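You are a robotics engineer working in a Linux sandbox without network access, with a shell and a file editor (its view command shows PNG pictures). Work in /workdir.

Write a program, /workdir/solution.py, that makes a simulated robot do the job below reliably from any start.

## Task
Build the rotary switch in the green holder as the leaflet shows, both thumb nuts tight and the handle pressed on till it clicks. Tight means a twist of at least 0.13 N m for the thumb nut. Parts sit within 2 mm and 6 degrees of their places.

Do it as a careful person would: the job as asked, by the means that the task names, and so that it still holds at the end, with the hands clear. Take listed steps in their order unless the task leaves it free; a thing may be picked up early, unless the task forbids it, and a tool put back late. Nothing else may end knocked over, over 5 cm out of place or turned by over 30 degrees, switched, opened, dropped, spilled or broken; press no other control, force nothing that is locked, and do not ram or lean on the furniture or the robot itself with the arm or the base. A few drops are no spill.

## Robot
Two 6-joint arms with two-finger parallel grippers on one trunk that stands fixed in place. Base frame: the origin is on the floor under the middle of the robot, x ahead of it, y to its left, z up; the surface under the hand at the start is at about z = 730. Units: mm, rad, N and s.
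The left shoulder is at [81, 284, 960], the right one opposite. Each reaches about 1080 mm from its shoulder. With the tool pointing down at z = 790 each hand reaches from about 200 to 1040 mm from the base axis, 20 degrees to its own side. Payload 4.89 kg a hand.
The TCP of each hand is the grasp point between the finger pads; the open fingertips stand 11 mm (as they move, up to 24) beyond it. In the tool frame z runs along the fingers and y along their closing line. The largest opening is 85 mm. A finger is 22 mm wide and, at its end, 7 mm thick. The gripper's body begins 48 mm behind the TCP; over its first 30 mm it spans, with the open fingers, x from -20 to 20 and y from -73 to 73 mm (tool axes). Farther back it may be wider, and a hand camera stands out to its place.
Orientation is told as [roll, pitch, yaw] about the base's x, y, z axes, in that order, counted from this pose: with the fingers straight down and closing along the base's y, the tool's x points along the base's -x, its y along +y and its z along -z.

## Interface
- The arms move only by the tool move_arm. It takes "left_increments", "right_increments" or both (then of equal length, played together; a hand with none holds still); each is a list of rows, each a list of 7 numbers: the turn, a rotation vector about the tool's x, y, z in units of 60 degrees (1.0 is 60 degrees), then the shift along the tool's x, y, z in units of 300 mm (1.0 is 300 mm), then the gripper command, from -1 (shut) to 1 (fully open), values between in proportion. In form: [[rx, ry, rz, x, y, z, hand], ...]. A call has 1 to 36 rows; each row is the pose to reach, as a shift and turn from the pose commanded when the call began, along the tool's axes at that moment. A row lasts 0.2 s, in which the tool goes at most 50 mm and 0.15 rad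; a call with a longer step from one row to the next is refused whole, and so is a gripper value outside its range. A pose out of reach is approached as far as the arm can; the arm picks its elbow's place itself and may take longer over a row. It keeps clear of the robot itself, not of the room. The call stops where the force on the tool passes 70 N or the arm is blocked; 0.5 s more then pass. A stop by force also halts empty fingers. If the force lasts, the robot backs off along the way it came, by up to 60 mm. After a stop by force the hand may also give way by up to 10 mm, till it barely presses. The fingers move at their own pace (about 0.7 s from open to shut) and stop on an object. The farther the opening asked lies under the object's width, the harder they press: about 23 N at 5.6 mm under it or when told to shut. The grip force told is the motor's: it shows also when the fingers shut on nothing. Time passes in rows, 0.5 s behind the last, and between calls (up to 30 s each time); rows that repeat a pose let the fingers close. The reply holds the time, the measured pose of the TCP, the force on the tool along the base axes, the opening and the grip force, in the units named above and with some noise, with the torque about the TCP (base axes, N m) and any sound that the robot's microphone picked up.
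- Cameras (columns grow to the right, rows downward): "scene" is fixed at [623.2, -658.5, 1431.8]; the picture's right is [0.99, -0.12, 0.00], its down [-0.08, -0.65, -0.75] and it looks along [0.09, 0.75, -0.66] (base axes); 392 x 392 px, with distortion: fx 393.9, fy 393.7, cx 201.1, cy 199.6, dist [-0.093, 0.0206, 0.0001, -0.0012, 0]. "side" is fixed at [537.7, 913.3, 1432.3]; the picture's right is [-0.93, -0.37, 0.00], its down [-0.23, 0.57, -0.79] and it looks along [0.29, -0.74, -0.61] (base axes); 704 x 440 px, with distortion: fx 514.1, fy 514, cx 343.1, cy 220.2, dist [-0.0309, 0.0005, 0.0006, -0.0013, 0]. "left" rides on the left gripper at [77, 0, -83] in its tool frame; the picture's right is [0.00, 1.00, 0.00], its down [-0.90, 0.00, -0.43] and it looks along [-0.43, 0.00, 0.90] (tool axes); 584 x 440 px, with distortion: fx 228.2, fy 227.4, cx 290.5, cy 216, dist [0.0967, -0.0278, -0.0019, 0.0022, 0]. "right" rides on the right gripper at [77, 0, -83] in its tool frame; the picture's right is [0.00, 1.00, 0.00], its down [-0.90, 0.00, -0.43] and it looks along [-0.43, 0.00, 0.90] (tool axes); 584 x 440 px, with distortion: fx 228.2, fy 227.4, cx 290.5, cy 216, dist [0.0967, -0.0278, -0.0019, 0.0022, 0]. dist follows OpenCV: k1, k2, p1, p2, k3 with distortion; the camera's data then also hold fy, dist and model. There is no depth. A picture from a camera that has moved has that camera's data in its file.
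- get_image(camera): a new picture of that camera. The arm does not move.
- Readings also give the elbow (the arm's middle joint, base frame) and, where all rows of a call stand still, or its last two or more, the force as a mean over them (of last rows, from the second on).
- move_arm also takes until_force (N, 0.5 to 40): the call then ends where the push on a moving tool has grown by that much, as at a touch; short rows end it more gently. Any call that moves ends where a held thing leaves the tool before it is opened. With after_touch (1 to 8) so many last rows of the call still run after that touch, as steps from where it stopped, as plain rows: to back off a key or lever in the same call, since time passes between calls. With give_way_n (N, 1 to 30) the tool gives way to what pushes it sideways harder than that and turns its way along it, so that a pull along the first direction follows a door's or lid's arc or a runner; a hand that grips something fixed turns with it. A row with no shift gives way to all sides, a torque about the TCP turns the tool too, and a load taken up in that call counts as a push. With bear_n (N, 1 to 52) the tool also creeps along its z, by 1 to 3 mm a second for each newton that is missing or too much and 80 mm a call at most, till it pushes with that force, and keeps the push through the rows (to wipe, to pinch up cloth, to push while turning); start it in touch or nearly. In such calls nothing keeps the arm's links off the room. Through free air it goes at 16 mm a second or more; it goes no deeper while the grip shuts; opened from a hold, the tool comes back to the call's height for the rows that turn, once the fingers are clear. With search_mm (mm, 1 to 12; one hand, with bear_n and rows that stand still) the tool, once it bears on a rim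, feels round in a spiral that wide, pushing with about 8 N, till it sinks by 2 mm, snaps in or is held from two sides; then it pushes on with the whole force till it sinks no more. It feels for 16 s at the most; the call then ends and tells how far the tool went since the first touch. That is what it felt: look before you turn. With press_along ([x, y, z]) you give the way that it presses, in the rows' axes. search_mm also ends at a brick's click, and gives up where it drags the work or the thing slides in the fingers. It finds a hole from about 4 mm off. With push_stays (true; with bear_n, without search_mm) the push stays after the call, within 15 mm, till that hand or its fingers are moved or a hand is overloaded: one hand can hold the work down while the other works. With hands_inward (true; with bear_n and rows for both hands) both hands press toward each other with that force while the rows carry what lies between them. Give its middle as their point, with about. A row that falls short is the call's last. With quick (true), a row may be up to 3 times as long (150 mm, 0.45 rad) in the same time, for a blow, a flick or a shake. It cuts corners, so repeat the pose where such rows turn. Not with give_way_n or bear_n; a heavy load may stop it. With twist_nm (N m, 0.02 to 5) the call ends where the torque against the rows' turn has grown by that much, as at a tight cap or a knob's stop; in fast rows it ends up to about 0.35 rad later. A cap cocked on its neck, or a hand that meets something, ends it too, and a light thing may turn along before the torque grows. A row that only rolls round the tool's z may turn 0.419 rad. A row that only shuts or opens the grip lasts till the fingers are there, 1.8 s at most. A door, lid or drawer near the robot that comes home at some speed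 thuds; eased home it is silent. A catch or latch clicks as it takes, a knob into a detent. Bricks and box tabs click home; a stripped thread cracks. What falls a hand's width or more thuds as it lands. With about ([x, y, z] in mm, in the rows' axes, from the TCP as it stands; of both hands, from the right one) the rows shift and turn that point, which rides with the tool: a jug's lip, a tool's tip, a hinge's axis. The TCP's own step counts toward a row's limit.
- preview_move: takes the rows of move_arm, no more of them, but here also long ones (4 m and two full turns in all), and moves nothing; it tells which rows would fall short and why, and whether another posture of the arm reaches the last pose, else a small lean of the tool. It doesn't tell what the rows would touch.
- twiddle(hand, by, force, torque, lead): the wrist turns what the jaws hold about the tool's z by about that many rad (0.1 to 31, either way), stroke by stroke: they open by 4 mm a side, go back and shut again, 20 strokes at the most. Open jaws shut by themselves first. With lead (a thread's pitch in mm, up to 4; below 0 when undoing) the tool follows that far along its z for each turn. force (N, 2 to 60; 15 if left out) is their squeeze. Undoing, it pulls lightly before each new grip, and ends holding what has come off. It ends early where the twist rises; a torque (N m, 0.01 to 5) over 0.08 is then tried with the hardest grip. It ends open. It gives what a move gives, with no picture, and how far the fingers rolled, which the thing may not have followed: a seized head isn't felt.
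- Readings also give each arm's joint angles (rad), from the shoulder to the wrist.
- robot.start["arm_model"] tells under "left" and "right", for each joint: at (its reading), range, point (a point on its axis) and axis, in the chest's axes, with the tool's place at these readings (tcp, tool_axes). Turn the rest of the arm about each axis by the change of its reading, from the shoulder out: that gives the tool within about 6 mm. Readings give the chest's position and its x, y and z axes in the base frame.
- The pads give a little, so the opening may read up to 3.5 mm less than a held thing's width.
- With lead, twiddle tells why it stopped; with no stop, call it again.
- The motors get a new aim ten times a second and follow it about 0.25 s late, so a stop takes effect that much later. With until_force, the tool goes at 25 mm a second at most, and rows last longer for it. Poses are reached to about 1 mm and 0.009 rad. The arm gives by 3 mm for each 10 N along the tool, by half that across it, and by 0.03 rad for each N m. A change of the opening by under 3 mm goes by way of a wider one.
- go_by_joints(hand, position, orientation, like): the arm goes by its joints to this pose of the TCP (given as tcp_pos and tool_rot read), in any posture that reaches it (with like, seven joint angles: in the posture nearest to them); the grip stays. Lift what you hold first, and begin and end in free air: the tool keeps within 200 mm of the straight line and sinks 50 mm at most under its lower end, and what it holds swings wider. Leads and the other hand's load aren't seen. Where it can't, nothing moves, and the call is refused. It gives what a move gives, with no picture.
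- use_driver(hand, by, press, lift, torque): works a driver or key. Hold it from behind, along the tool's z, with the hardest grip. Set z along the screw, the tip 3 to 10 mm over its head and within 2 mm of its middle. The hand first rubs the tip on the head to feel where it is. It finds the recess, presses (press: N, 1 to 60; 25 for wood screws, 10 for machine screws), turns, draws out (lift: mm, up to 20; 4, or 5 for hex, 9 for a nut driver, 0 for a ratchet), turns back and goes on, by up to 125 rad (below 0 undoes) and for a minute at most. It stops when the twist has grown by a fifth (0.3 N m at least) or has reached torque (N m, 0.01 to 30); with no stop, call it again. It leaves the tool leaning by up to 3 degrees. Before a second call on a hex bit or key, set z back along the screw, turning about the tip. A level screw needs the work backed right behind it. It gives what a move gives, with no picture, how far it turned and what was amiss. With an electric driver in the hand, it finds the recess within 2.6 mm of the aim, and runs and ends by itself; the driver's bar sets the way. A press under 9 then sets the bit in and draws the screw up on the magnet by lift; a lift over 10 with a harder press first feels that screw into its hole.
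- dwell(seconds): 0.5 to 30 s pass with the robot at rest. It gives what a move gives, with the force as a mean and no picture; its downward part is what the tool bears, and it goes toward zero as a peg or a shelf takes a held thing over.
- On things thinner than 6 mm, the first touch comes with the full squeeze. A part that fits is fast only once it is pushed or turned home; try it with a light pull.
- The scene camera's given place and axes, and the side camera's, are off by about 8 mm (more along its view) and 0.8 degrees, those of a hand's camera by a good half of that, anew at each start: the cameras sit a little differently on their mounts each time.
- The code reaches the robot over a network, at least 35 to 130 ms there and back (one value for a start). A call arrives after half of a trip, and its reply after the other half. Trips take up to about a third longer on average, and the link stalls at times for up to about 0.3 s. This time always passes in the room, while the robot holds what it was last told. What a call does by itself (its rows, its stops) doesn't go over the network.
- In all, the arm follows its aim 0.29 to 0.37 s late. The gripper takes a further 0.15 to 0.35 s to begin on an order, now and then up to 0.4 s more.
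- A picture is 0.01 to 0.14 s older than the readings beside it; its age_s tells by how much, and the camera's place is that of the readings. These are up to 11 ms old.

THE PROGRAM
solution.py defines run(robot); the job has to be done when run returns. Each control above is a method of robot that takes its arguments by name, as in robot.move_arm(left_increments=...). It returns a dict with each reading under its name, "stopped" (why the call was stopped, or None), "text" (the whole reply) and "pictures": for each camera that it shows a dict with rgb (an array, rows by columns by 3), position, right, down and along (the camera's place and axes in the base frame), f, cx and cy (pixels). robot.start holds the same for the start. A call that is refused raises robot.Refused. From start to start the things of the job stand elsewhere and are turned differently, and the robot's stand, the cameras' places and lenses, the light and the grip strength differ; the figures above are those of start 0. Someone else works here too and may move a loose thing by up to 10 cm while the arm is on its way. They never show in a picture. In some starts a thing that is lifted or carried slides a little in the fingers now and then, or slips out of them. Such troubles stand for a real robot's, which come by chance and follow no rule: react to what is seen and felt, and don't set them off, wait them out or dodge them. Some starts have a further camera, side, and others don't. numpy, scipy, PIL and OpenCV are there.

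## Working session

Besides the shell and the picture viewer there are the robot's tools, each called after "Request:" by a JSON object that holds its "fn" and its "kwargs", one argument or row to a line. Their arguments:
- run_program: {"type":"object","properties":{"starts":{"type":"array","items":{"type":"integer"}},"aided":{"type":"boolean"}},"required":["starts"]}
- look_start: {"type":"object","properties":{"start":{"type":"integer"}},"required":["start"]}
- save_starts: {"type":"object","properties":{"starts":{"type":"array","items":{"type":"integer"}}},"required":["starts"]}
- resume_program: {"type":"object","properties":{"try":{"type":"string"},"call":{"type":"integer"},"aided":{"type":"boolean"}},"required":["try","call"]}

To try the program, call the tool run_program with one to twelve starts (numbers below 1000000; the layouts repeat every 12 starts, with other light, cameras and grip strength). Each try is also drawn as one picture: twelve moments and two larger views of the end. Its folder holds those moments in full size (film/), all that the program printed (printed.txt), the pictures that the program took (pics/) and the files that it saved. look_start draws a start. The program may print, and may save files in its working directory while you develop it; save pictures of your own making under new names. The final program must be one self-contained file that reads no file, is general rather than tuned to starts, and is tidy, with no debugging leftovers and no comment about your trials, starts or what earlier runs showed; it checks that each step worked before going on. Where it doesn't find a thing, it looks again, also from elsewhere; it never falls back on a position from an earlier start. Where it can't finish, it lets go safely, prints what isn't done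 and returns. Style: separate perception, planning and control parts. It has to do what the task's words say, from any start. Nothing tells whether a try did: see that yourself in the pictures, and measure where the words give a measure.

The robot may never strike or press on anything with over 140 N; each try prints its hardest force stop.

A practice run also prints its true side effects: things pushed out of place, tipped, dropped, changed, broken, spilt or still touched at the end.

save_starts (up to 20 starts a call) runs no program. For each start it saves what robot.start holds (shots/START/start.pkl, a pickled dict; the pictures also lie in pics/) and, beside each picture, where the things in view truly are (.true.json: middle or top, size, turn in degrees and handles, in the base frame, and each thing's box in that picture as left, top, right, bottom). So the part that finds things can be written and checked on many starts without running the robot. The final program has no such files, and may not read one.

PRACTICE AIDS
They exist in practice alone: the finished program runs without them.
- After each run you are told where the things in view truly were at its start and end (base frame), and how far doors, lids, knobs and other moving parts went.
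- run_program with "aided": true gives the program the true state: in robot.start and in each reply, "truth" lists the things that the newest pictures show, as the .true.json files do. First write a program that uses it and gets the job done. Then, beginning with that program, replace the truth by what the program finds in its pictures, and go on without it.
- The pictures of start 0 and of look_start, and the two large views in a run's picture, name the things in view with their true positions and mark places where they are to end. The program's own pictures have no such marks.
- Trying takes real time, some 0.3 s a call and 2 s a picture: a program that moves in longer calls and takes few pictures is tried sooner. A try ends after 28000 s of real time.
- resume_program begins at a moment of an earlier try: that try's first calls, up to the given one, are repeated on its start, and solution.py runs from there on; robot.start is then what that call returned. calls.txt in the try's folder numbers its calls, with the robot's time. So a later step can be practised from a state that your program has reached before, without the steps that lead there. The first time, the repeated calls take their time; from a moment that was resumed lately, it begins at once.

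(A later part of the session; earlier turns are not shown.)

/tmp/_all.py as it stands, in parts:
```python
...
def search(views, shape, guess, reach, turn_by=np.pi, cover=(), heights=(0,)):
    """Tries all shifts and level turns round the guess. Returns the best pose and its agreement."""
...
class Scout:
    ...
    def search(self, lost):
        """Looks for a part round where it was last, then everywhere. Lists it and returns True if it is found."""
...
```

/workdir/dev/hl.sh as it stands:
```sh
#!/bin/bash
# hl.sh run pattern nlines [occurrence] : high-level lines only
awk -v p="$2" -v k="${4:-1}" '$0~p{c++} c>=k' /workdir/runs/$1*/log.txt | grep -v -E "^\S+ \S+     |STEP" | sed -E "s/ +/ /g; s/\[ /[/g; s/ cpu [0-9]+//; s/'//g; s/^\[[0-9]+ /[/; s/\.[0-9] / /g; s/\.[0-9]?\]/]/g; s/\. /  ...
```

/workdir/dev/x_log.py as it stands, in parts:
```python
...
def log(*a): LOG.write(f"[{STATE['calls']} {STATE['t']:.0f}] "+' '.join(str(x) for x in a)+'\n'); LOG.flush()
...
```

Request:
{"fn": "run_program", "kwargs": {
  "starts": [6000,6001,6002,6003,6004,6005,6006,6007,6008,6009,6010,6011]
}}

```text
start 6000: the program ran to its end; ended at 1461 s after 644 calls; force stops 1, the hardest at 70 N; side effects: none; picture: runs/022_start6000/film.png
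truly, at the start (base frame, mm): rear plate middle [935.0, 50.0, 771.0], turned 5.0 degrees; flat spindle middle [955.0, -30.0, 778.0], turned -90.0 degrees; contact deck middle [708.0, 185.0, 737.0], turned 130.0 degrees; red cam middle [969.0, 144.0, 735.0], turned 146.0 degrees; contact bridge middle [766.0, 355.0, 735.0], turned 19.0 degrees; contact bridge middle [891.0, -202.0, 735.0], turned -154.0 degrees; contact deck middle [830.0, 462.0, 737.0], turned 13.0 degrees; yellow cam middle [689.0, 9.0, 735.0], turned -154.0 degrees; contact bridge middle [699.0, -164.0, 735.0], turned -95.0 degrees; contact bridge middle [985.0, -131.0, 735.0], turned 76.0 degrees; contact deck middle [882.0, 282.0, 737.0], turned -133.0 degrees; blue cam middle [833.0, -7.0, 735.0], turned -33.0 degrees; contact bridge middle [754.0, -15.0, 735.0], turned 95.0 degrees; contact bridge middle [641.0, -97.0, 735.0], turned 67.0 degrees; front plate middle [976.0, 531.0, 738.0], turned -42.0 degrees; marking plate middle [582.0, 276.0, 734.0], turned -152.0 degrees
truly, at the end (base frame, mm): rear plate middle [840.0, 105.0, 781.0], turned -90.0 degrees; flat spindle middle [840.0, 105.0, 789.0], turned -90.0 degrees; contact deck middle [840.0, 104.0, 795.0], turned 90.0 degrees; red cam middle [840.0, 105.0, 774.0], turned 90.0 degrees; contact bridge middle [859.0, 104.0, 774.0], turned -89.0 degrees; contact bridge middle [820.0, 105.0, 789.0], turned -90.0 degrees; contact deck middle [839.0, 105.0, 780.0], turned -90.0 degrees; yellow cam middle [840.0, 105.0, 789.0], turned -90.0 degrees; contact bridge middle [858.0, 105.0, 789.0], turned 90.0 degrees; contact bridge middle [821.0, 104.0, 804.0], turned -90.0 degrees; contact deck middle [840.0, 104.0, 765.0], turned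 90.0 degrees; blue cam middle [841.0, 105.0, 804.0], turned -90.0 degrees; contact bridge middle [821.0, 104.0, 774.0], turned 90.0 degrees; contact bridge middle [858.0, 104.0, 804.0], turned -90.0 degrees; front plate middle [839.0, 104.0, 811.0], turned -90.0 degrees; marking plate middle [839.0, 105.0, 818.0], turned 90.0 degrees
bridge 4: the fingers shut to 0.2 mm on the bridge

start 6001: the program ran to its end; ended at 1744 s after 650 calls; force stops 0; side effects: none; picture: runs/022_start6001/film.png
truly, at the start (base frame, mm): rear plate middle [757.0, 225.0, 771.0], turned 14.0 degrees; flat spindle middle [905.0, -80.0, 778.0], turned -90.0 degrees; contact deck middle [623.0, 342.0, 737.0], turned -94.0 degrees; red cam middle [743.0, -198.0, 735.0], turned 49.0 degrees; contact bridge middle [701.0, -63.0, 735.0], turned -177.0 degrees; contact bridge middle [753.0, -311.0, 735.0], turned 129.0 degrees; contact deck middle [725.0, 413.0, 737.0], turned -145.0 degrees; yellow cam middle [598.0, -95.0, 735.0], turned 2.0 degrees; contact bridge middle [657.0, 25.0, 735.0], turned -159.0 degrees; contact bridge middle [818.0, -196.0, 735.0], turned -47.0 degrees; contact deck middle [889.0, 379.0, 737.0], turned -171.0 degrees; blue cam middle [883.0, -30.0, 735.0], turned 18.0 degrees; contact bridge middle [729.0, -147.0, 735.0], turned 74.0 degrees; contact bridge middle [897.0, -218.0, 735.0], turned 160.0 degrees; front plate middle [888.0, 172.0, 738.0], turned 91.0 degrees; marking plate middle [820.0, -79.0, 734.0], turned 82.0 degrees
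truly, at the end (base frame, mm): rear plate middle [790.0, 55.0, 781.0], turned -90.0 degrees; flat spindle middle [790.0, 55.0, 789.0], turned -91.0 degrees; contact deck middle [789.0, 55.0, 795.0], turned 89.0 degrees; red cam middle [790.0, 55.0, 774.0], turned 90.0 degrees; contact bridge middle [808.0, 55.0, 789.0], turned 90.0 degrees; contact bridge middle [771.0, 55.0, 804.0], turned 89.0 degrees; contact deck middle [789.0, 55.0, 780.0], turned 90.0 degrees; yellow cam middle [789.0, 55.0, 789.0], turned 90.0 degrees; contact bridge middle [808.0, 55.0, 804.0], turned 89.0 degrees; contact deck middle [789.0, 55.0, 765.0], turned 90.0 degrees; blue cam middle [789.0, 55.0, 804.0], turned -91.0 degrees; contact bridge middle [808.0, 55.0, 774.0], turned -90.0 degrees; contact bridge middle [770.0, 56.0, 774.0], turned -90.0 degrees; front plate middle [789.0, 55.0, 811.0], turned 90.0 degrees; marking plate middle [789.0, 55.0, 818.0], turned 89.0 degrees; thumb nut middle [790.0, 86.0, 820.0], turned -82.0 degrees
blue cam: the blue cam left the fingers
handle: the handle left the fingers

start 6002: the program ran to its end; ended at 1391 s after 602 calls; force stops 0; side effects: none; picture: runs/022_start6002/film.png
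truly, at the start (base frame, mm): rear plate middle [706.0, 354.0, 771.0], turned 150.0 degrees; flat spindle middle [755.0, -80.0, 778.0], turned -90.0 degrees; contact deck middle [572.0, 352.0, 737.0], turned 46.0 degrees; red cam middle [670.0, 199.0, 735.0], turned 89.0 degrees; contact bridge middle [563.0, -116.0, 735.0], turned -67.0 degrees; contact bridge middle [349.0, -163.0, 735.0], turned -50.0 degrees; contact deck middle [755.0, 41.0, 737.0], turned 13.0 degrees; yellow cam middle [583.0, -354.0, 735.0], turned 126.0 degrees; contact bridge middle [866.0, -222.0, 735.0], turned 52.0 degrees; contact bridge middle [595.0, -99.0, 735.0], turned 151.0 degrees; contact deck middle [831.0, 441.0, 737.0], turned 80.0 degrees; blue cam middle [537.0, -190.0, 735.0], turned 43.0 degrees; contact bridge middle [384.0, -251.0, 735.0], turned 59.0 degrees; contact bridge middle [537.0, -35.0, 735.0], turned -147.0 degrees; front plate middle [743.0, 203.0, 738.0], turned 161.0 degrees; marking plate middle [540.0, 67.0, 734.0], turned -75.0 degrees
truly, at the end (base frame, mm): rear plate middle [640.0, 55.0, 781.0], turned 90.0 degrees; flat spindle middle [640.0, 55.0, 789.0], turned -90.0 degrees; contact deck middle [640.0, 56.0, 780.0], turned -91.0 degrees; red cam middle [640.0, 55.0, 774.0], turned 90.0 degrees; contact bridge middle [621.0, 55.0, 774.0], turned -91.0 degrees; contact bridge middle [658.0, 56.0, 804.0], turned -90.0 degrees; contact deck middle [640.0, 54.0, 765.0], turned -91.0 degrees; yellow cam middle [640.0, 55.0, 789.0], turned 90.0 degrees; contact bridge middle [660.0, 54.0, 774.0], turned 89.0 degrees; contact bridge middle [659.0, 56.0, 789.0], turned -91.0 degrees; contact deck middle [639.0, 56.0, 795.0], turned -90.0 degrees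; blue cam middle [640.0, 55.0, 804.0], turned -90.0 degrees; contact bridge middle [621.0, 56.0, 804.0], turned -89.0 degrees; contact bridge middle [621.0, 56.0, 789.0], turned -91.0 degrees; front plate middle [640.0, 56.0, 811.0], turned 90.0 degrees; marking plate middle [640.0, 56.0, 818.0], turned -90.0 degrees
bridge 1: the fingers shut to 0.1 mm on the bridge
marking plate: the marking plate left the fingers

start 6003: the program ran to its end; ended at 1436 s after 594 calls; force stops 0; side effects: none; picture: runs/022_start6003/film.png
truly, at the start (base frame, mm): rear plate middle [598.0, 310.0, 771.0], turned -65.0 degrees; flat spindle middle [905.0, 20.0, 778.0], turned -90.0 degrees; contact deck middle [902.0, 517.0, 737.0], turned -168.0 degrees; red cam middle [928.0, 234.0, 735.0], turned 139.0 degrees; contact bridge middle [811.0, -46.0, 735.0], turned -156.0 degrees; contact bridge middle [893.0, 140.0, 735.0], turned 20.0 degrees; contact deck middle [656.0, 134.0, 737.0], turned 142.0 degrees; yellow cam middle [882.0, -80.0, 735.0], turned 107.0 degrees; contact bridge middle [740.0, -153.0, 735.0], turned 158.0 degrees; contact bridge middle [601.0, 45.0, 735.0], turned 45.0 degrees; contact deck middle [756.0, 338.0, 737.0], turned 31.0 degrees; blue cam middle [976.0, -170.0, 735.0], turned -38.0 degrees; contact bridge middle [760.0, 62.0, 735.0], turned 98.0 degrees; contact bridge middle [858.0, 279.0, 735.0], turned -105.0 degrees; front plate middle [893.0, 349.0, 738.0], turned -160.0 degrees; marking plate middle [877.0, 90.0, 734.0], turned 105.0 degrees
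truly, at the end (base frame, mm): rear plate middle [790.0, 155.0, 781.0], turned -90.0 degrees; flat spindle middle [790.0, 155.0, 789.0], turned -90.0 degrees; contact deck middle [790.0, 155.0, 780.0], turned 90.0 degrees; red cam middle [790.0, 155.0, 774.0], turned 90.0 degrees; contact bridge middle [771.0, 156.0, 789.0], turned -90.0 degrees; contact bridge middle [809.0, 156.0, 804.0], turned -90.0 degrees; contact deck middle [790.0, 155.0, 795.0], turned 90.0 degrees; yellow cam middle [790.0, 155.0, 789.0], turned 90.0 degrees; contact bridge middle [810.0, 154.0, 774.0], turned -90.0 degrees; contact bridge middle [771.0, 155.0, 804.0], turned 90.0 degrees; contact deck middle [790.0, 154.0, 765.0], turned -91.0 degrees; blue cam middle [790.0, 155.0, 804.0], turned 90.0 degrees; contact bridge middle [772.0, 155.0, 774.0], turned 90.0 degrees; contact bridge middle [809.0, 156.0, 789.0], turned -90.0 degrees; front plate middle [790.0, 155.0, 811.0], turned 90.0 degrees; marking plate middle [790.0, 156.0, 818.0], turned -90.0 degrees
yellow cam: the fingers shut to 0.0 mm on the yellow cam

start 6004: the program ran to its end; ended at 2707 s after 911 calls; force stops 0; side effects: none; picture: runs/022_start6004/film.png
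truly, at the start (base frame, mm): rear plate middle [609.0, 206.0, 771.0], turned -39.0 degrees; flat spindle middle [905.0, -180.0, 778.0], turned -90.0 degrees; contact deck middle [905.0, -22.0, 737.0], turned 42.0 degrees; red cam middle [975.0, -314.0, 735.0], turned 9.0 degrees; contact bridge middle [795.0, -199.0, 735.0], turned -15.0 degrees; contact bridge middle [838.0, -273.0, 735.0], turned 57.0 degrees; contact deck middle [756.0, 257.0, 737.0], turned 163.0 degrees; yellow cam middle [1045.0, -316.0, 735.0], turned -145.0 degrees; contact bridge middle [853.0, -147.0, 735.0], turned 84.0 degrees; contact bridge middle [683.0, -19.0, 735.0], turned -58.0 degrees; contact deck middle [875.0, 302.0, 737.0], turned -63.0 degrees; blue cam middle [899.0, 53.0, 735.0], turned 108.0 degrees; contact bridge middle [836.0, 76.0, 735.0], turned 85.0 degrees; contact bridge middle [789.0, -268.0, 735.0], turned 94.0 degrees; front plate middle [673.0, 92.0, 738.0], turned -117.0 degrees; marking plate middle [846.0, 156.0, 734.0], turned -72.0 degrees
truly, at the end (base frame, mm): rear plate middle [790.0, -45.0, 781.0], turned 90.0 degrees; flat spindle middle [790.0, -45.0, 789.0], turned -89.0 degrees; contact deck middle [790.0, -46.0, 765.0], turned 90.0 degrees; red cam middle [790.0, -45.0, 774.0], turned 91.0 degrees; contact bridge middle [808.0, -44.0, 789.0], turned 90.0 degrees; contact deck middle [790.0, -44.0, 795.0], turned 90.0 degrees; yellow cam middle [790.0, -45.0, 789.0], turned -89.0 degrees; contact bridge middle [809.0, -44.0, 804.0], turned 90.0 degrees; contact bridge middle [810.0, -45.0, 774.0], turned 90.0 degrees; contact deck middle [789.0, -44.0, 780.0], turned -90.0 degrees; blue cam middle [790.0, -45.0, 804.0], turned 91.0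 degrees; contact bridge middle [705.0, -26.0, 734.0], turned 90.0 degrees; contact bridge middle [770.0, -44.0, 789.0], turned 90.0 degrees; front plate middle [673.0, 93.0, 738.0], turned -117.0 degrees; marking plate middle [846.0, 156.0, 734.0], turned -72.0 degrees; thumb nut middle [754.0, -158.0, 736.0], turned 156.0 degrees
deck 2: the deck left the fingers
Giving up: the bridge 6 could not be fitted. Not done: bridge 6, front plate, thumb nut 1, thumb nut 2, marking plate, handle.

start 6005: the program ran to its end; ended at 1410 s after 646 calls; force stops 0; side effects: none; picture: runs/022_start6005/film.png
truly, at the start (base frame, mm): rear plate middle [636.0, -32.0, 771.0], turned -46.0 degrees; flat spindle middle [855.0, -130.0, 778.0], turned -90.0 degrees; contact deck middle [620.0, 97.0, 737.0], turned 4.0 degrees; red cam middle [858.0, -67.0, 735.0], turned 66.0 degrees; contact bridge middle [722.0, -317.0, 735.0], turned -166.0 degrees; contact bridge middle [708.0, -427.0, 735.0], turned 100.0 degrees; contact deck middle [805.0, 187.0, 737.0], turned 67.0 degrees; yellow cam middle [748.0, -150.0, 735.0], turned 18.0 degrees; contact bridge middle [726.0, -240.0, 735.0], turned 71.0 degrees; contact bridge middle [506.0, -214.0, 735.0], turned -103.0 degrees; contact deck middle [858.0, 356.0, 737.0], turned -148.0 degrees; blue cam middle [848.0, 34.0, 735.0], turned 77.0 degrees; contact bridge middle [656.0, -161.0, 735.0], turned 26.0 degrees; contact bridge middle [682.0, -126.0, 735.0], turned 167.0 degrees; front plate middle [580.0, 378.0, 738.0], turned -79.0 degrees; marking plate middle [624.0, 247.0, 734.0], turned -28.0 degrees
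truly, at the end (base frame, mm): rear plate middle [740.0, 5.0, 781.0], turned 90.0 degrees; flat spindle middle [740.0, 5.0, 789.0], turned -90.0 degrees; contact deck middle [740.0, 5.0, 795.0], turned 90.0 degrees; red cam middle [740.0, 5.0, 774.0], turned 90.0 degrees; contact bridge middle [722.0, 6.0, 789.0], turned -90.0 degrees; contact bridge middle [722.0, 6.0, 804.0], turned 90.0 degrees; contact deck middle [740.0, 6.0, 765.0], turned -89.0 degrees; yellow cam middle [740.0, 5.0, 789.0], turned 90.0 degrees; contact bridge middle [760.0, 6.0, 789.0], turned -90.0 degrees; contact bridge middle [759.0, 6.0, 804.0], turned -90.0 degrees; contact deck middle [740.0, 6.0, 780.0], turned 90.0 degrees; blue cam middle [740.0, 5.0, 804.0], turned 90.0 degrees; contact bridge middle [722.0, 6.0, 774.0], turned 91.0 degrees; contact bridge middle [760.0, 6.0, 774.0], turned -89.0 degrees; front plate middle [739.0, 6.0, 811.0], turned -90.0 degrees; marking plate middle [739.0, 6.0, 818.0], turned 90.0 degrees

start 6006: the program ran to its end; ended at 1200 s after 513 calls; force stops 0; side effects: none; picture: runs/022_start6006/film.png
truly, at the start (base frame, mm): rear plate middle [613.0, -81.0, 771.0], turned 60.0 degrees; flat spindle middle [755.0, -80.0, 778.0], turned -90.0 degrees; contact deck middle [491.0, 236.0, 737.0], turned 12.0 degrees; red cam middle [543.0, -32.0, 735.0], turned -179.0 degrees; contact bridge middle [712.0, 153.0, 735.0], turned 75.0 degrees; contact bridge middle [706.0, 183.0, 735.0], turned 8.0 degrees; contact deck middle [606.0, 332.0, 737.0], turned -80.0 degrees; yellow cam middle [378.0, -48.0, 735.0], turned 61.0 degrees; contact bridge middle [905.0, -179.0, 735.0], turned -95.0 degrees; contact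 bridge middle [780.0, 17.0, 735.0], turned 36.0 degrees; contact deck middle [751.0, 398.0, 737.0], turned -10.0 degrees; blue cam middle [611.0, 184.0, 735.0], turned -7.0 degrees; contact bridge middle [736.0, -142.0, 735.0], turned -171.0 degrees; contact bridge middle [800.0, -181.0, 735.0], turned -64.0 degrees; front plate middle [428.0, 136.0, 738.0], turned 30.0 degrees; marking plate middle [719.0, 261.0, 734.0], turned 92.0 degrees
truly, at the end (base frame, mm): rear plate middle [640.0, 55.0, 781.0], turned 89.0 degrees; flat spindle middle [640.0, 55.0, 789.0], turned -91.0 degrees; contact deck middle [640.0, 55.0, 795.0], turned -90.0 degrees; red cam middle [640.0, 55.0, 774.0], turned 89.0 degrees; contact bridge middle [622.0, 56.0, 789.0], turned -90.0 degrees; contact bridge middle [659.0, 56.0, 804.0], turned -90.0 degrees; contact deck middle [640.0, 55.0, 765.0], turned -90.0 degrees; yellow cam middle [640.0, 55.0, 789.0], turned 89.0 degrees; contact bridge middle [621.0, 55.0, 774.0], turned 90.0 degrees; contact deck middle [641.0, 55.0, 780.0], turned -90.0 degrees; blue cam middle [640.0, 55.0, 804.0], turned -91.0 degrees; contact bridge middle [659.0, 55.0, 774.0], turned 91.0 degrees; front plate middle [640.0, 55.0, 811.0], turned 90.0 degrees; marking plate middle [640.0, 55.0, 818.0], turned 90.0 degrees; thumb nut middle [640.0, 86.0, 820.0], turned -114.0 degrees; thumb nut middle [640.0, 24.0, 820.0], turned -104.0 degrees

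start 6007: the program ran to its end; ended at 1276 s after 540 calls; force stops 0; side effects: none; picture: runs/022_start6007/film.png
truly, at the start (base frame, mm): rear plate middle [670.0, 134.0, 771.0], turned -41.0 degrees; flat spindle middle [905.0, -130.0, 778.0], turned -90.0 degrees; contact deck middle [593.0, 270.0, 737.0], turned -60.0 degrees; red cam middle [653.0, -15.0, 735.0], turned -4.0 degrees; contact bridge middle [808.0, -113.0, 735.0], turned -157.0 degrees; contact bridge middle [707.0, -59.0, 735.0], turned 165.0 degrees; contact deck middle [821.0, 269.0, 737.0], turned -53.0 degrees; yellow cam middle [783.0, -374.0, 735.0], turned -95.0 degrees; contact bridge middle [675.0, -168.0, 735.0], turned 12.0 degrees; contact bridge middle [858.0, -80.0, 735.0], turned 46.0 degrees; contact deck middle [1048.0, 318.0, 737.0], turned 43.0 degrees; blue cam middle [690.0, 44.0, 735.0], turned 144.0 degrees; contact bridge middle [814.0, -153.0, 735.0], turned -48.0 degrees; contact bridge middle [880.0, 17.0, 735.0], turned 46.0 degrees; front plate middle [777.0, 160.0, 738.0], turned 84.0 degrees; marking plate middle [933.0, 239.0, 734.0], turned -101.0 degrees
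truly, at the end (base frame, mm): rear plate middle [790.0, 5.0, 781.0], turned 90.0 degrees; flat spindle middle [790.0, 5.0, 789.0], turned -90.0 degrees; contact deck middle [791.0, 6.0, 780.0], turned -90.0 degrees; red cam middle [790.0, 5.0, 774.0], turned -90.0 degrees; contact bridge middle [771.0, 5.0, 804.0], turned 90.0 degrees; contact bridge middle [772.0, 6.0, 789.0], turned 90.0 degrees; contact deck middle [791.0, 5.0, 765.0], turned -90.0 degrees; yellow cam middle [790.0, 5.0, 789.0], turned -90.0 degrees; contact bridge middle [772.0, 5.0, 774.0], turned 90.0 degrees; contact bridge middle [809.0, 5.0, 804.0], turned 90.0 degrees; contact deck middle [790.0, 5.0, 795.0], turned 90.0 degrees; blue cam middle [790.0, 5.0, 804.0], turned 90.0 degrees; contact bridge middle [810.0, 6.0, 789.0], turned 90.0 degrees; contact bridge middle [810.0, 6.0, 774.0], turned -90.0 degrees; front plate middle [791.0, 6.0, 811.0], turned 90.0 degrees; marking plate middle [790.0, 6.0, 818.0], turned 90.0 degrees

start 6008: the program ran to its end; ended at 1508 s after 681 calls; force stops 0; side effects: none; picture: runs/022_start6008/film.png
truly, at the start (base frame, mm): rear plate middle [700.0, 106.0, 771.0], turned -131.0 degrees; flat spindle middle [955.0, -130.0, 778.0], turned -90.0 degrees; contact deck middle [796.0, 331.0, 737.0], turned 141.0 degrees; red cam middle [739.0, -90.0, 735.0], turned 88.0 degrees; contact bridge middle [855.0, 256.0, 735.0], turned 95.0 degrees; contact bridge middle [977.0, -236.0, 735.0], turned 141.0 degrees; contact deck middle [619.0, 313.0, 737.0], turned 110.0 degrees; yellow cam middle [758.0, -296.0, 735.0], turned 43.0 degrees; contact bridge middle [677.0, -119.0, 735.0], turned 64.0 degrees; contact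 bridge middle [929.0, -286.0, 735.0], turned 29.0 degrees; contact deck middle [946.0, 231.0, 737.0], turned -31.0 degrees; blue cam middle [754.0, -242.0, 735.0], turned 37.0 degrees; contact bridge middle [851.0, -159.0, 735.0], turned 39.0 degrees; contact bridge middle [929.0, -355.0, 735.0], turned 100.0 degrees; front plate middle [965.0, -19.0, 738.0], turned 11.0 degrees; marking plate middle [720.0, -5.0, 734.0], turned 71.0 degrees
truly, at the end (base frame, mm): rear plate middle [840.0, 5.0, 781.0], turned -89.0 degrees; flat spindle middle [840.0, 5.0, 789.0], turned -89.0 degrees; contact deck middle [840.0, 4.0, 795.0], turned 89.0 degrees; red cam middle [840.0, 4.0, 774.0], turned 91.0 degrees; contact bridge middle [821.0, 4.0, 789.0], turned 92.0 degrees; contact bridge middle [821.0, 5.0, 774.0], turned 91.0 degrees; contact deck middle [840.0, 5.0, 780.0], turned 92.0 degrees; yellow cam middle [840.0, 5.0, 789.0], turned 91.0 degrees; contact bridge middle [859.0, 4.0, 804.0], turned -91.0 degrees; contact bridge middle [859.0, 5.0, 774.0], turned -90.0 degrees; contact deck middle [840.0, 5.0, 765.0], turned -89.0 degrees; blue cam middle [840.0, 5.0, 804.0], turned 91.0 degrees; contact bridge middle [859.0, 5.0, 789.0], turned -88.0 degrees; contact bridge middle [821.0, 5.0, 804.0], turned 89.0 degrees; front plate middle [840.0, 5.0, 811.0], turned 90.0 degrees; marking plate middle [840.0, 5.0, 818.0], turned -89.0 degrees
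thumb nut 2: the thumb nut left the fingers
marking plate: the marking plate left the fingers

start 6009: the program ran to its end; ended at 1262 s after 566 calls; force stops 0; side effects: none; picture: runs/022_start6009/film.png
truly, at the start (base frame, mm): rear plate middle [686.0, 266.0, 771.0], turned -165.0 degrees; flat spindle middle [905.0, -30.0, 778.0], turned -90.0 degrees; contact deck middle [565.0, 349.0, 737.0], turned 92.0 degrees; red cam middle [666.0, 175.0, 735.0], turned 147.0 degrees; contact bridge middle [687.0, 3.0, 735.0], turned 47.0 degrees; contact bridge middle [891.0, 48.0, 735.0], turned -74.0 degrees; contact deck middle [767.0, 413.0, 737.0], turned -5.0 degrees; yellow cam middle [660.0, 97.0, 735.0], turned 68.0 degrees; contact bridge middle [753.0, 8.0, 735.0], turned 64.0 degrees; contact bridge middle [905.0, 108.0, 735.0], turned 160.0 degrees; contact deck middle [920.0, 450.0, 737.0], turned 160.0 degrees; blue cam middle [820.0, 207.0, 735.0], turned -66.0 degrees; contact bridge middle [918.0, -244.0, 735.0], turned 38.0 degrees; contact bridge middle [808.0, -31.0, 735.0], turned -86.0 degrees; front plate middle [843.0, 295.0, 738.0], turned -53.0 degrees; marking plate middle [598.0, 35.0, 734.0], turned -28.0 degrees
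truly, at the end (base frame, mm): rear plate middle [790.0, 105.0, 781.0], turned 90.0 degrees; flat spindle middle [790.0, 105.0, 789.0], turned -90.0 degrees; contact deck middle [790.0, 105.0, 765.0], turned -90.0 degrees; red cam middle [790.0, 105.0, 774.0], turned 90.0 degrees; contact bridge middle [771.0, 106.0, 789.0], turned 89.0 degrees; contact bridge middle [771.0, 105.0, 774.0], turned -90.0 degrees; contact deck middle [789.0, 106.0, 795.0], turned -91.0 degrees; yellow cam middle [790.0, 105.0, 789.0], turned 90.0 degrees; contact bridge middle [809.0, 104.0, 774.0], turned 90.0 degrees; contact bridge middle [808.0, 105.0, 804.0], turned -91.0 degrees; contact deck middle [790.0, 106.0, 780.0], turned 89.0 degrees; blue cam middle [790.0, 105.0, 804.0], turned -90.0 degrees; contact bridge middle [770.0, 106.0, 804.0], turned 90.0 degrees; contact bridge middle [808.0, 105.0, 789.0], turned 89.0 degrees; front plate middle [790.0, 106.0, 811.0], turned -91.0 degrees; marking plate middle [789.0, 106.0, 818.0], turned -91.0 degrees

start 6010: the program ran to its end; ended at 1437 s after 633 calls; force stops 0; side effects: none; picture: runs/022_start6010/film.png
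truly, at the start (base frame, mm): rear plate middle [681.0, 119.0, 771.0], turned 95.0 degrees; flat spindle middle [955.0, -180.0, 778.0], turned -90.0 degrees; contact deck middle [728.0, -17.0, 737.0], turned -95.0 degrees; red cam middle [670.0, -121.0, 735.0], turned 67.0 degrees; contact bridge middle [699.0, -306.0, 735.0], turned 59.0 degrees; contact bridge middle [600.0, -148.0, 735.0], turned 2.0 degrees; contact deck middle [868.0, 117.0, 737.0], turned -135.0 degrees; yellow cam middle [940.0, -118.0, 735.0], turned 151.0 degrees; contact bridge middle [955.0, -273.0, 735.0], turned 53.0 degrees; contact bridge middle [985.0, -122.0, 735.0], turned 40.0 degrees; contact deck middle [828.0, 308.0, 737.0], turned -129.0 degrees; blue cam middle [865.0, -177.0, 735.0], turned -15.0 degrees; contact bridge middle [843.0, -430.0, 735.0], turned 177.0 degrees; contact bridge middle [866.0, -278.0, 735.0], turned -118.0 degrees; front plate middle [968.0, 79.0, 738.0], turned -78.0 degrees; marking plate middle [719.0, 210.0, 734.0], turned 37.0 degrees
truly, at the end (base frame, mm): rear plate middle [840.0, -45.0, 781.0], turned 90.0 degrees; flat spindle middle [840.0, -45.0, 789.0], turned -90.0 degrees; contact deck middle [839.0, -46.0, 765.0], turned -89.0 degrees; contact bridge middle [858.0, -45.0, 789.0], turned -90.0 degrees; contact deck middle [840.0, -45.0, 780.0], turned 90.0 degrees; yellow cam middle [840.0, -45.0, 789.0], turned 90.0 degrees; contact bridge middle [820.0, -46.0, 774.0], turned 90.0 degrees; contact bridge middle [820.0, -45.0, 804.0], turned 90.0 degrees; contact deck middle [839.0, -45.0, 795.0], turned 90.0 degrees; blue cam middle [840.0, -45.0, 804.0], turned 90.0 degrees; contact bridge middle [821.0, -45.0, 789.0],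 turned -90.0 degrees; contact bridge middle [858.0, -46.0, 774.0], turned 90.0 degrees; front plate middle [839.0, -45.0, 811.0], turned 90.0 degrees; marking plate middle [839.0, -46.0, 818.0], turned 91.0 degrees; thumb nut middle [840.0, -76.0, 820.0], turned -94.0 degrees; thumb nut middle [840.0, -14.0, 820.0], turned -27.0 degrees
yellow cam: the fingers shut to 0.0 mm on the yellow cam

start 6011: the program ran to its end; ended at 1588 s after 659 calls; force stops 0; side effects: none; picture: runs/022_start6011/film.png
truly, at the start (base frame, mm): rear plate middle [620.0, 74.0, 771.0], turned 92.0 degrees; flat spindle middle [905.0, -130.0, 778.0], turned -90.0 degrees; contact deck middle [619.0, 270.0, 737.0], turned -19.0 degrees; red cam middle [908.0, -195.0, 735.0], turned -133.0 degrees; contact bridge middle [687.0, -258.0, 735.0], turned 86.0 degrees; contact bridge middle [917.0, -332.0, 735.0], turned 126.0 degrees; contact deck middle [755.0, 184.0, 737.0], turned 57.0 degrees; yellow cam middle [779.0, -425.0, 735.0], turned 93.0 degrees; contact bridge middle [756.0, -206.0, 735.0], turned -177.0 degrees; contact bridge middle [824.0, -100.0, 735.0], turned 65.0 degrees; contact deck middle [972.0, 306.0, 737.0], turned -101.0 degrees; blue cam middle [647.0, -237.0, 735.0], turned -17.0 degrees; contact bridge middle [699.0, -60.0, 735.0], turned 167.0 degrees; contact bridge middle [873.0, -27.0, 735.0], turned -112.0 degrees; front plate middle [909.0, 95.0, 738.0], turned -68.0 degrees; marking plate middle [915.0, 210.0, 734.0], turned 123.0 degrees
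truly, at the end (base frame, mm): rear plate middle [790.0, 4.0, 781.0], turned 90.0 degrees; flat spindle middle [790.0, 5.0, 789.0], turned -90.0 degrees; contact deck middle [790.0, 5.0, 780.0], turned -90.0 degrees; red cam middle [790.0, 4.0, 774.0], turned -90.0 degrees; contact bridge middle [771.0, 5.0, 789.0], turned 90.0 degrees; contact bridge middle [809.0, 3.0, 774.0], turned -91.0 degrees; contact deck middle [790.0, 4.0, 765.0], turned -91.0 degrees; contact bridge middle [771.0, 4.0, 774.0], turned 89.0 degrees; contact bridge middle [809.0, 4.0, 804.0], turned 89.0 degrees; contact deck middle [791.0, 4.0, 795.0], turned 89.0 degrees; blue cam middle [791.0, 4.0, 804.0], turned -90.0 degrees; contact bridge middle [809.0, 5.0, 789.0], turned -90.0 degrees; contact bridge middle [772.0, 4.0, 804.0], turned 89.0 degrees; front plate middle [790.0, 5.0, 811.0], turned -90.0 degrees; marking plate middle [790.0, 5.0, 818.0], turned 90.0 degrees; thumb nut middle [790.0, 35.0, 820.0], turned 108.0 degrees
deck 1: the deck left the fingers
deck 2: the deck left the fingers
```

```bash
cd /workdir/dev; grep -n -i -E "passed|70 N|backs|stops so far" ../runs/022_start6000/log.txt | head -3 | cut -c1-500; n=$(grep -n "stops so far" ../runs/022_start6000/log.txt | head -1 | cut -d: -f1); sed -n $((n-12)),$((n+10))p ../runs/022_start6000/log.txt | sed -E 's/ T \[[^]]*\]//' | cut -c1-230; echo; ./hl.sh 022_start6004 "STEP bridge 5" 70
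```

```text
373:[282 675]      r grasp/set_gap 1  p [ 887.  -193.   763.3] F [-0.4 -0.1  1.5] T [0.01 0.01 0.03] gap 0.2 27.7 stops so far: 1, the hardest at 70 N stopped in row 1 (right hand): the force on the tool passed its limit at 70 N (the readings are from after the stop); the commanded pose is now the measured one
376:[283 677]      r let_go/set_gap 1  p [ 886.9 -192.9  763.4] F [ 0.  -0.4  0.8] T [ 0.   -0.01 -0.02] gap 7.0 0.1 stops so far: 1, the hardest at 70 N
377:[284 679]      r _recover/shift 5  p [ 883.7 -187.5  793.3] F [-0.1  0.4  0.9] T [-0.02  0.02 -0.01] gap 7.0 0.1 stops so far: 1, the hardest at 70 N
[271 656]      l park/travel 11  p [ 419.6  469.3 1050.3] F [-0.4 -0.8  0.1] gap 85.1 0.1 
[272 663]      r _take/travel 30  p [ 869.4 -198.1  871.1] F [0. 0. 0.] gap 38.6 0.0 
[273 666]      r _take/travel 9  p [ 886.6 -188.7  788.8] F [ 0.2 -0.1 -0.2] gap 38.6 0.1 
[274 666]      LOOK 058_bridge4_look_at
[274 666]   SEEN ('bridge', '[-0.37 -0.2  -0.  ] [0.   0.   0.61]', 0.73)
[275 667]      r _take/settle 1  p [ 885.6 -188.4  787.7] F [ 0.  -0.3 -0.8] gap 38.6 0.1 
[276 669]      r _take/feel 3 {'until_force': 6} p [ 886.9 -194.1  761.7] F [ 0.5  0.1 -0.1] gap 38.6 0.1 
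[277 670]      r _take/settle 1  p [ 886.9 -194.1  761.8] F [-0.7  0.3  0.1] gap 38.6 0.0 
[278 671]      r _take/settle 1  p [ 888.  -194.6  762.9] F [ 0.6 -0.4 -0.2] gap 38.6 0.1 
[279 672]      r _take/settle 1  p [ 886.9 -194.1  761.9] F [-0.1  0.1 -0.6] gap 38.6 0.0 
[280 673]      r _take/settle 1  p [ 888.3 -193.6  762.1] F [-0.1  0.   0. ] gap 38.6 0.0 
[281 674]      r _take/settle 1  p [ 887.5 -193.6  761.9] F [ 1.2 -0.5 -0.2] gap 38.6 0.1 
[282 675]      r grasp/set_gap 1  p [ 887.  -193.   763.3] F [-0.4 -0.1  1.5] gap 0.2 27.7 stops so far: 1, the hardest at 70 N stopped in row 1 (right hand): the force on the tool passed its limit at 70 N (the readings are from a
[282 675]  TROUBLE the fingers shut to 0.2 mm on the bridge
[282 675]  RECOVER
[283 677]      r let_go/set_gap 1  p [ 886.9 -192.9  763.4] F [ 0.  -0.4  0.8] gap 7.0 0.1 stops so far: 1, the hardest at 70 N
[284 679]      r _recover/shift 5  p [ 883.7 -187.5  793.3] F [-0.1  0.4  0.9] gap 7.0 0.1 stops so far: 1, the hardest at 70 N
[284 679]  SEARCH bridge [ 891.7 -202.   735.3] yaw -153 tilt 0 sc 0.73
[285 685]      r park/travel 30  p [ 453.  -449.7 1041.7] F [0.  0.4 0.1] gap 84.9 0.0 stops so far: 1, the hardest at 70 N
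[286 688]      r park/travel 8  p [ 419.7 -470.4 1051.8] F [ 0.2 -0.3  0.5] gap 84.9 0.1 stops so far: 1, the hardest at 70 N
[287 694]      l view_again/travel 26  p [784.8 170.1 916.5] F [ 0.8  0.5 -1.1] gap 85.1 0.0 stops so far: 1, the hardest at 70 N
[288 696]      l view_again/travel 11  p [864.4 103.8 879.5] F [ 0.1 -0.1  0.7] gap 85.1 0.0 stops so far: 1, the hardest at 70 N
[289 696]      LOOK 059_bridge4_view_again

[882] TAKE bridge [852 -146 735] yaw -95 tilt 0 sc 0.64 right w 16 open 38 lean [-0 -0] cost 1.3
[902] SEEN (bridge, [-0.19 -0.04 -0 ] [-0 -0 0.05], 0.76)
[925] PLACED bridge [0.58 -0.08 0.62] [1.65 0.25 0.23] 0.53
[925] TAKE bridge [835 75 735] yaw 86 tilt 0 sc 0.58 left w 16 open 38 lean [0 -0] cost 0.7
[944] SEEN None
[944] SEARCH bridge [835 75 735] yaw 86 tilt 0 sc 0.58
[995] FALLEN 13 [bridge [808 -43 804] yaw 90 tilt 0 sc 0.58, bridge [710 21 734] yaw 41 tilt 90 sc 0.55, bridge [769 -33 815 ] yaw 90 tilt 81 sc 0.54]
[1051] EXAMINE bridge [845 310 734] yaw 0 tilt 90 sc 0.34 -> bridge [846 309 735] yaw -0 tilt 122 sc 0.13
[1083] EXAMINE bridge [884 310 734] yaw -1 tilt 90 sc 0.31 -> bridge [885 309 734] yaw -0 tilt 125 sc 0.11
[1116] EXAMINE bridge [873 310 734] yaw 0 tilt 90 sc 0.32 -> bridge [872 309 735] yaw -0 tilt 121 sc 0.11
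[1116] FOUND None merit 0.00
[1212] FALLEN 13 [bridge [808 -43 803] yaw 90 tilt 0 sc 0.58, bridge [710 21 734] yaw 40 tilt 90 sc 0.57, bridge [771 -43 799] yaw 89 tilt 90 sc 0.42]
[1267] EXAMINE bridge [859 310 734] yaw 0 tilt 90 sc 0.32 -> bridge [859 309 735] yaw 0 tilt 121 sc 0.11
[1298] EXAMINE bridge [866 310 734] yaw 0 tilt 90 sc 0.32 -> bridge [866 309 734] yaw 0 tilt 126 sc 0.08
[1329] EXAMINE bridge [871 310 734] yaw 0 tilt 90 sc 0.32 -> bridge [871 309 735 ] yaw 0 tilt 125 sc 0.08
[1329] FOUND None merit 0.00
[1480] STOCK again 6 bridge [711 20 735] yaw 41 tilt 0 sc 0.36
[1480] TAKE bridge [711 20 735] yaw 41 tilt 0 sc 0.36 left w 16 open 38 lean [-0 0] cost 0.1
[1517] SEEN None
[1517] SEARCH bridge [711 20 735] yaw 41 tilt 0 sc 0.36
[1569] FALLEN 8 [bridge [709 21 734] yaw 40 tilt 90 sc 0.55, bridge [808 -43 803] yaw 90 tilt 5 sc 0.48, bridge [770 -43 799] yaw 90 tilt 90 sc 0.43]
[1621] EXAMINE bridge [709 21 734] yaw 40 tilt 90 sc 0.55 -> bridge [710 21 734] yaw 39 tilt 90 sc 0.57
[1621] FOUND bridge [710 21 734] yaw 39 tilt 90 sc 0.57 merit 0.50
[1621] TAKE bridge [710 21 734] yaw 39 tilt 90 sc 0.57 left w 15 open 38 lean [-0.12 0.16] cost 9.6
[1649] PUT [697 -24 734] yaw 90 tilt 33 False
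[1686] EXAMINE bridge [699 -24 736] yaw 90 tilt 33 sc 1.00 -> bridge [705 -25 734] yaw 91 tilt 90 sc 0.52
[1686] TAKE bridge [705 -25 734] yaw 91 tilt 90 sc 0.52 left w 15 open 38 lean [0 -0] cost 10.2
[1708] PUT [696 -24 733] yaw 90 tilt 44 False
[1744] EXAMINE bridge [699 -24 736] yaw 90 tilt 44 sc 1.00 -> bridge [704 -24 734] yaw 90 tilt 90 sc 0.52
[1744] TAKE bridge [704 -24 734] yaw 90 tilt 90 sc 0.52 left w 15 open 38 lean [0 -0] cost 10.2
[1764] PUT [696 -24 733] yaw 90 tilt 44 False
[1801] EXAMINE bridge [699 -24 736] yaw 90 tilt 44 sc 1.00 -> bridge [703 -26 734] yaw 91 tilt 90 sc 0.53
[1801] TAKE bridge [703 -26 734] yaw 91 tilt 90 sc 0.53 left w 15 open 38 lean [-0 0] cost 10.2
[1822] PUT [696 -24 733] yaw 90 tilt 44 False
[1859] EXAMINE bridge [699 -24 736] yaw 90 tilt 44 sc 1.00 -> bridge [703 -24 734] yaw 90 tilt 90 sc 0.52
[1859] TAKE bridge [703 -24 734] yaw 90 tilt 90 sc 0.52 left w 15 open 38 lean [0 0] cost 10.2
[1882] PUT [696 -24 733] yaw 90 tilt 44 False
[1918] EXAMINE bridge [699 -24 736] yaw 90 tilt 44 sc 1.00 -> bridge [704 -25 734] yaw 91 tilt 90 sc 0.53
[1918] TAKE bridge [704 -25 734] yaw 91 tilt 90 sc 0.53 left w 15 open 38 lean [-0 0] cost 10.2
[1938] PUT [696 -24 733] yaw 90 tilt 44 False
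[1974] EXAMINE bridge [699 -24 736] yaw 90 tilt 44 sc 1.00 -> bridge [703 -23 734] yaw 90 tilt 90 sc 0.53
[1974] TAKE bridge [703 -23 734] yaw 90 tilt 90 sc 0.53 left w 15 open 38 lean [0 0] cost 10.2
[1994] PUT [696 -24 733] yaw 90 tilt 44 False
[2031] EXAMINE bridge [699 -24 736] yaw 90 tilt 44 sc 1.00 -> bridge [703 -24 734] yaw 90 tilt 90 sc 0.53
[2031] TAKE bridge [703 -24 734] yaw 90 tilt 90 sc 0.53 left w 15 open 38 lean [0 -0] cost 10.2
[2054] PUT [696 -24 733] yaw 90 tilt 44 False
[2090] EXAMINE bridge [699 -24 736] yaw 90 tilt 44 sc 1.00 -> bridge [702 -25 734] yaw 90 tilt 90 sc 0.55
[2090] TAKE bridge [702 -25 734] yaw 90 tilt 90 sc 0.55 left w 15 open 38 lean [0 -0] cost 10.2
[2114] PUT [696 -24 733] yaw 90 tilt 44 False
[2151] EXAMINE bridge [699 -24 736] yaw 90 tilt 44 sc 1.00 -> bridge [705 -23 734] yaw 91 tilt 90 sc 0.51
[2151] TAKE bridge [705 -23 734] yaw 91 tilt 90 sc 0.51 left w 15 open 38 lean [-0 0] cost 10.2
[2172] PUT [696 -24 733] yaw 90 tilt 44 False
[2208] EXAMINE bridge [699 -24 736] yaw 90 tilt 44 sc 1.00 -> bridge [702 -25 734] yaw 91 tilt 90 sc 0.51
[2208] TAKE bridge [702 -25 734] yaw 91 tilt 90 sc 0.51 left w 15 open 38 lean [-0 0] cost 10.2
[2230] PUT [696 -24 733] yaw 90 tilt 44 False
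[2267] EXAMINE bridge [699 -24 736] yaw 90 tilt 44 sc 1.00 -> bridge [705 -24 734] yaw 91 tilt 90 sc 0.50
[2267] TAKE bridge [705 -24 734] yaw 91 tilt 90 sc 0.50 left w 15 open 38 lean [-0 0] cost 10.2
[2296] PUT [696 -24 733] yaw 90 tilt 44 False
[2332] EXAMINE bridge [699 -24 736] yaw 90 tilt 44 sc 1.00 -> bridge [702 -25 734] yaw 91 tilt 90 sc 0.51
[2332] TAKE bridge [702 -25 734] yaw 91 tilt 90 sc 0.51 left w 15 open 38 lean [0 -0] cost 10.2
[2357] PUT [696 -24 733] yaw 90 tilt 44 False
[2394] EXAMINE bridge [699 -24 736] yaw 90 tilt 44 sc 1.00 -> bridge [705 -24 734] yaw 90 tilt 90 sc 0.52
[2394] TAKE bridge [705 -24 734] yaw 90 tilt 90 sc 0.52 left w 15 open 38 lean [0 -0] cost 10.2
[2418] PUT [696 -24 733] yaw 90 tilt 44 False
[2454] EXAMINE bridge [699 -24 736] yaw 90 tilt 44 sc 1.00 -> bridge [700 -24 734] yaw 91 tilt 90 sc 0.53
[2454] TAKE bridge [700 -24 734] yaw 91 tilt 90 sc 0.53 left w 15 open 38 lean [0 -0] cost 10.2
[2477] PUT [696 -24 733] yaw 90 tilt 44 False
[2513] EXAMINE bridge [699 -24 736] yaw 90 tilt 44 sc 1.00 -> bridge [705 -24 734] yaw 91 tilt 90 sc 0.53
[2513] TAKE bridge [705 -24 734] yaw 91 tilt 90 sc 0.53 left w 15 open 38 lean [0 -0] cost 10.2
[2533] PUT [696 -24 733] yaw 90 tilt 44 False
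```

```bash
cd /workdir/dev; sed -i 's/ s\/\\\.\[0-9\] \/ \/g; s\/\\\.\[0-9\]?\\\]\/\]\/g;/ s\/([0-9]{2,})\\.[0-9] \/\\1 \/g; s\/([0-9]{2,})\\.[0-9]?\\]\/\\1]\/g;/' hl.sh; cat hl.sh; for r in 6000 6002 6003 6010; do f=../runs/022_start$r/log.txt; n=$(grep -n "TROUBLE the fingers shut" $f | head -1 | cut -d: -f1); echo == $r; awk -v n=$n 'NR<n && /TAKE/{t=$0} NR<n && /SEEN/{s=$0} NR==n{print t; print s}' $f | cut -c1-200; sed -n $((n-2)),$((n-1))p $f | cut -c1-170; awk -v n=$n 'NR>n && /FOUND/{print; exit}' $f; done; grep -c "SEEN None" ../runs/022*/log.txt; grep TAKE ../runs/022_start6004/log.txt | tail -2
```

```text
#!/bin/bash
# hl.sh run pattern nlines [occurrence] : high-level lines only
awk -v p="$2" -v k="${4:-1}" '$0~p{c++} c>=k' /workdir/runs/$1*/log.txt | grep -v -E "^\S+ \S+     |STEP" | sed -E "s/ +/ /g; s/\[ /[/g; s/ cpu [0-9]+//; s/'//g; s/^\[[0-9]+ /[/; s/([0-9]{2,})\.[0-9] /\1 /g; s/([0-9]{2,})\.[0-9]?\]/\1]/g; s/\. / /g" | cut -c1-${W:-190} | head -$3
== 6000
[269 646]  TAKE bridge [ 891.5 -202.4  735.3] yaw 27 tilt 0 sc 0.67 right w 16.0 open 38 lean [ 0.09 -0.18] cost 4.0 cpu 107
[274 666]   SEEN ('bridge', '[-0.37 -0.2  -0.  ] [0.   0.   0.61]', 0.73)
[281 674]      r _take/settle 1  p [ 887.5 -193.6  761.9] F [ 1.2 -0.5 -0.2] T [0.02 0.   0.03] gap 38.6 0.1 
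[282 675]      r grasp/set_gap 1  p [ 887.  -193.   763.3] F [-0.4 -0.1  1.5] T [0.01 0.01 0.03] gap 0.2 27.7 stops so far: 1, the hardest at 70 N stopped in row 1 (right
[307 768]   FOUND bridge [ 896.6 -203.1  735.3] yaw -157 tilt 0 sc 0.69 merit 0.67
== 6002
[125 327]  TAKE bridge [ 866.4 -221.8  735.3] yaw 52 tilt 0 sc 0.74 right w 16.0 open 38 lean [-0.08  0.06] cost 3.1 cpu 67
[129 344]   SEEN ('bridge', '[-0.3  -0.01  0.  ] [-0.    0.    0.42]', 0.74)
[134 350]      r _take/settle 1  p [ 872.6 -226.8  761. ] F [0.3 0.8 0.4] T [ 0.03  0.   -0.02] gap 38.1 0.0 
[135 352]      r grasp/set_gap 1  p [ 873.2 -227.1  764.3] F [-0.2 -0.2  4.6] T [-0.02  0.04  0.01] gap 0.1 21.9 
[158 437]   FOUND bridge [ 866.9 -221.5  735.3] yaw 53 tilt 0 sc 0.72 merit 0.65
== 6003
[196 544]  TAKE yellow cam [882.  -79.9 735.4] yaw -72 tilt 0 sc 0.73 right w 19.0 open 41 lean [0.19 0.06] cost 4.4 cpu 106
[200 562]   SEEN ('yellow cam', '[-0.27  0.2  -0.  ] [ 0.    0.   -0.53]', 0.77)
[206 570]      r _take/settle 1  p [879.7 -80.2 761.9] F [-0.3  0.2 -0.9] T [ 0.    0.01 -0.01] gap 41.3 0.2 
[207 571]      r grasp/set_gap 1  p [879.5 -80.2 761.9] F [-0.1 -0.5  0.6] T [ 0.   -0.02 -0.01] gap 0.0 21.9 stopped in row 1 (right hand): the held thing left the tool;
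[232 655]   FOUND yellow cam [908.1 -95.1 735.4] yaw 20 tilt 0 sc 0.73 merit 0.72
== 6010
[213 512]  TAKE yellow cam [ 939.9 -117.9  735.4] yaw -29 tilt 0 sc 0.77 right w 19.0 open 41 lean [0.1  0.17] cost 5.3 cpu 71
[218 532]   SEEN ('yellow cam', '[ 0.05  0.42 -0.  ] [ 0.   -0.   -0.15]', 0.76)
[221 537]      r _take/settle 1  p [ 938.9 -119.9  761.9] F [-0.9  0.8 -0.5] T [ 0.02 -0.01  0.01] gap 41.0 0.1 
[222 538]      r grasp/set_gap 1  p [ 939.4 -120.2  766.1] F [-0.6  0.2  7. ] T [-0.09  0.02  0.  ] gap 0.0 11.3 
[248 618]   FOUND yellow cam [ 941.9 -115.3  735.4] yaw -33 tilt 0 sc 0.75 merit 0.69
../runs/022_start6000/log.txt:1
../runs/022_start6001/log.txt:0
../runs/022_start6002/log.txt:0
../runs/022_start6003/log.txt:1
../runs/022_start6004/log.txt:3
../runs/022_start6005/log.txt:1
../runs/022_start6006/log.txt:0
../runs/022_start6007/log.txt:0
../runs/022_start6008/log.txt:0
../runs/022_start6009/log.txt:0
../runs/022_start6010/log.txt:0
../runs/022_start6011/log.txt:1
[867 2570]  TAKE bridge [704.5 -24.4 734.5] yaw 91 tilt 90 sc 0.51 left w 15.7 open 38 lean [ 0. -0.] cost 10.2 cpu 444
[884 2625]  TAKE bridge [702.6 -24.2 734.5] yaw 90 tilt 90 sc 0.52 left w 15.7 open 38 lean [ 0. -0.] cost 10.2 cpu 452
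```

```bash
cd /workdir/dev; cat > t_tmp.py <<'E'
import re,glob,collections,numpy as np
T=collections.defaultdict(lambda:[0,0,[]])
for f in sorted(glob.glob('/workdir/runs/02*/log.txt')+glob.glob('/workdir/runs/019*/log.txt')):
    take=None; prev=None
    for l in open(f):
        m=re.search(r'TAKE ([a-z ]+) \[.*tilt (\d+) .*lean \[(.*?)\]',l)
        if m: take=(m[1],int(m[2]),round(float(np.hypot(*map(float,m[3].split()))),1))
        m=re.search(r' p \[(.*?)\] F \[(.*?)\].*gap (\S+)',l)
        if m:
            p=np.array(m[1].split(),float); F=np.array(m[2].split(),float)
            if 'grasp/set_gap' in l and take and take[1]==0:
                k=(take[0],take[2]); ok=float(m[3])>3; T[k][0]+=1; T[k][1]+=not ok; T[k][2].append((round(prev[2],1),round(p[2]-prev[2],1),round(F[2]),float(m[3]),ok))
            prev=p
for k in sorted(T):
    n,b,L=T[k]
    if 'cam' in k[0] or 'bridge' in k[0] or b:
        a=np.array(L,float); print(k,n,'failed',b,'z',np.percentile(a[:,0],[0,50,100]),'rise',np.percentile(a[:,1],[0,50,100]),'gap',np.percentile(a[a[:,4]>0,3],[0,50,100]) if n>b else '',[x[:2] for x in L if not x[4]])
E
python t_tmp.py | sed 's/np.float64//g'
```

```text
('blue cam', 0.0) 18 failed 0 z [755.5  759.95 827.6 ] rise [0.  0.1 0.3] gap [19.8 20.1 21.8] []
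('blue cam', 0.1) 1 failed 0 z [760. 760. 760.] rise [0.4 0.4 0.4] gap [19.8 19.8 19.8] []
('blue cam', 0.2) 1 failed 0 z [760.4 760.4 760.4] rise [0. 0. 0.] gap [20. 20. 20.] []
('blue cam', 0.3) 1 failed 0 z [758.5 758.5 758.5] rise [0. 0. 0.] gap [19.8 19.8 19.8] []
('bridge', 0.0) 105 failed 0 z [756.8 760.  799.7] rise [-1.1  0.   1.2] gap [ 8.9 16.  17.5] []
('bridge', 0.1) 13 failed 1 z [760.2 760.7 761.9] rise [0.  0.1 3.3] gap [15.9 16.  16.2] [((761.0), (3.3))]
('bridge', 0.2) 8 failed 2 z [757.8  761.55 762.1 ] rise [-0.5  0.1  1.4] gap [ 9.2  16.05 16.1 ] [((762.1), (-0.5)), ((761.9), (1.4))]
('bridge', 0.3) 2 failed 0 z [758.3  758.85 759.4 ] rise [0.1 0.1 0.1] gap [ 9.4 12.8 16.2] []
('red cam', 0.0) 22 failed 0 z [758.8  759.85 798.8 ] rise [-1.1   0.05  1.2 ] gap [16.6 16.8 17. ] []
('red cam', 0.1) 1 failed 0 z [760.6 760.6 760.6] rise [0.1 0.1 0.1] gap [16.7 16.7 16.7] []
('red cam', 0.2) 2 failed 0 z [761.3 780.7 800.1] rise [0.1 0.1 0.1] gap [16.5 20.2 23.9] []
('red cam', 0.5) 1 failed 0 z [758.7 758.7 758.7] rise [-0.1 -0.1 -0.1] gap [24.1 24.1 24.1] []
('yellow cam', 0.0) 14 failed 0 z [759.3  760.15 760.9 ] rise [-1.1   0.05  0.2 ] gap [18.6 18.8 19.1] []
('yellow cam', 0.2) 5 failed 2 z [760.5 761.  761.9] rise [0.  0.1 4.2] gap [18.7 18.7 18.9] [((761.9), (0.0)), ((761.9), (4.2))]
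('yellow cam', 0.5) 1 failed 0 z [759.5 759.5 759.5] rise [0.2 0.2 0.2] gap [22. 22. 22.] []
```

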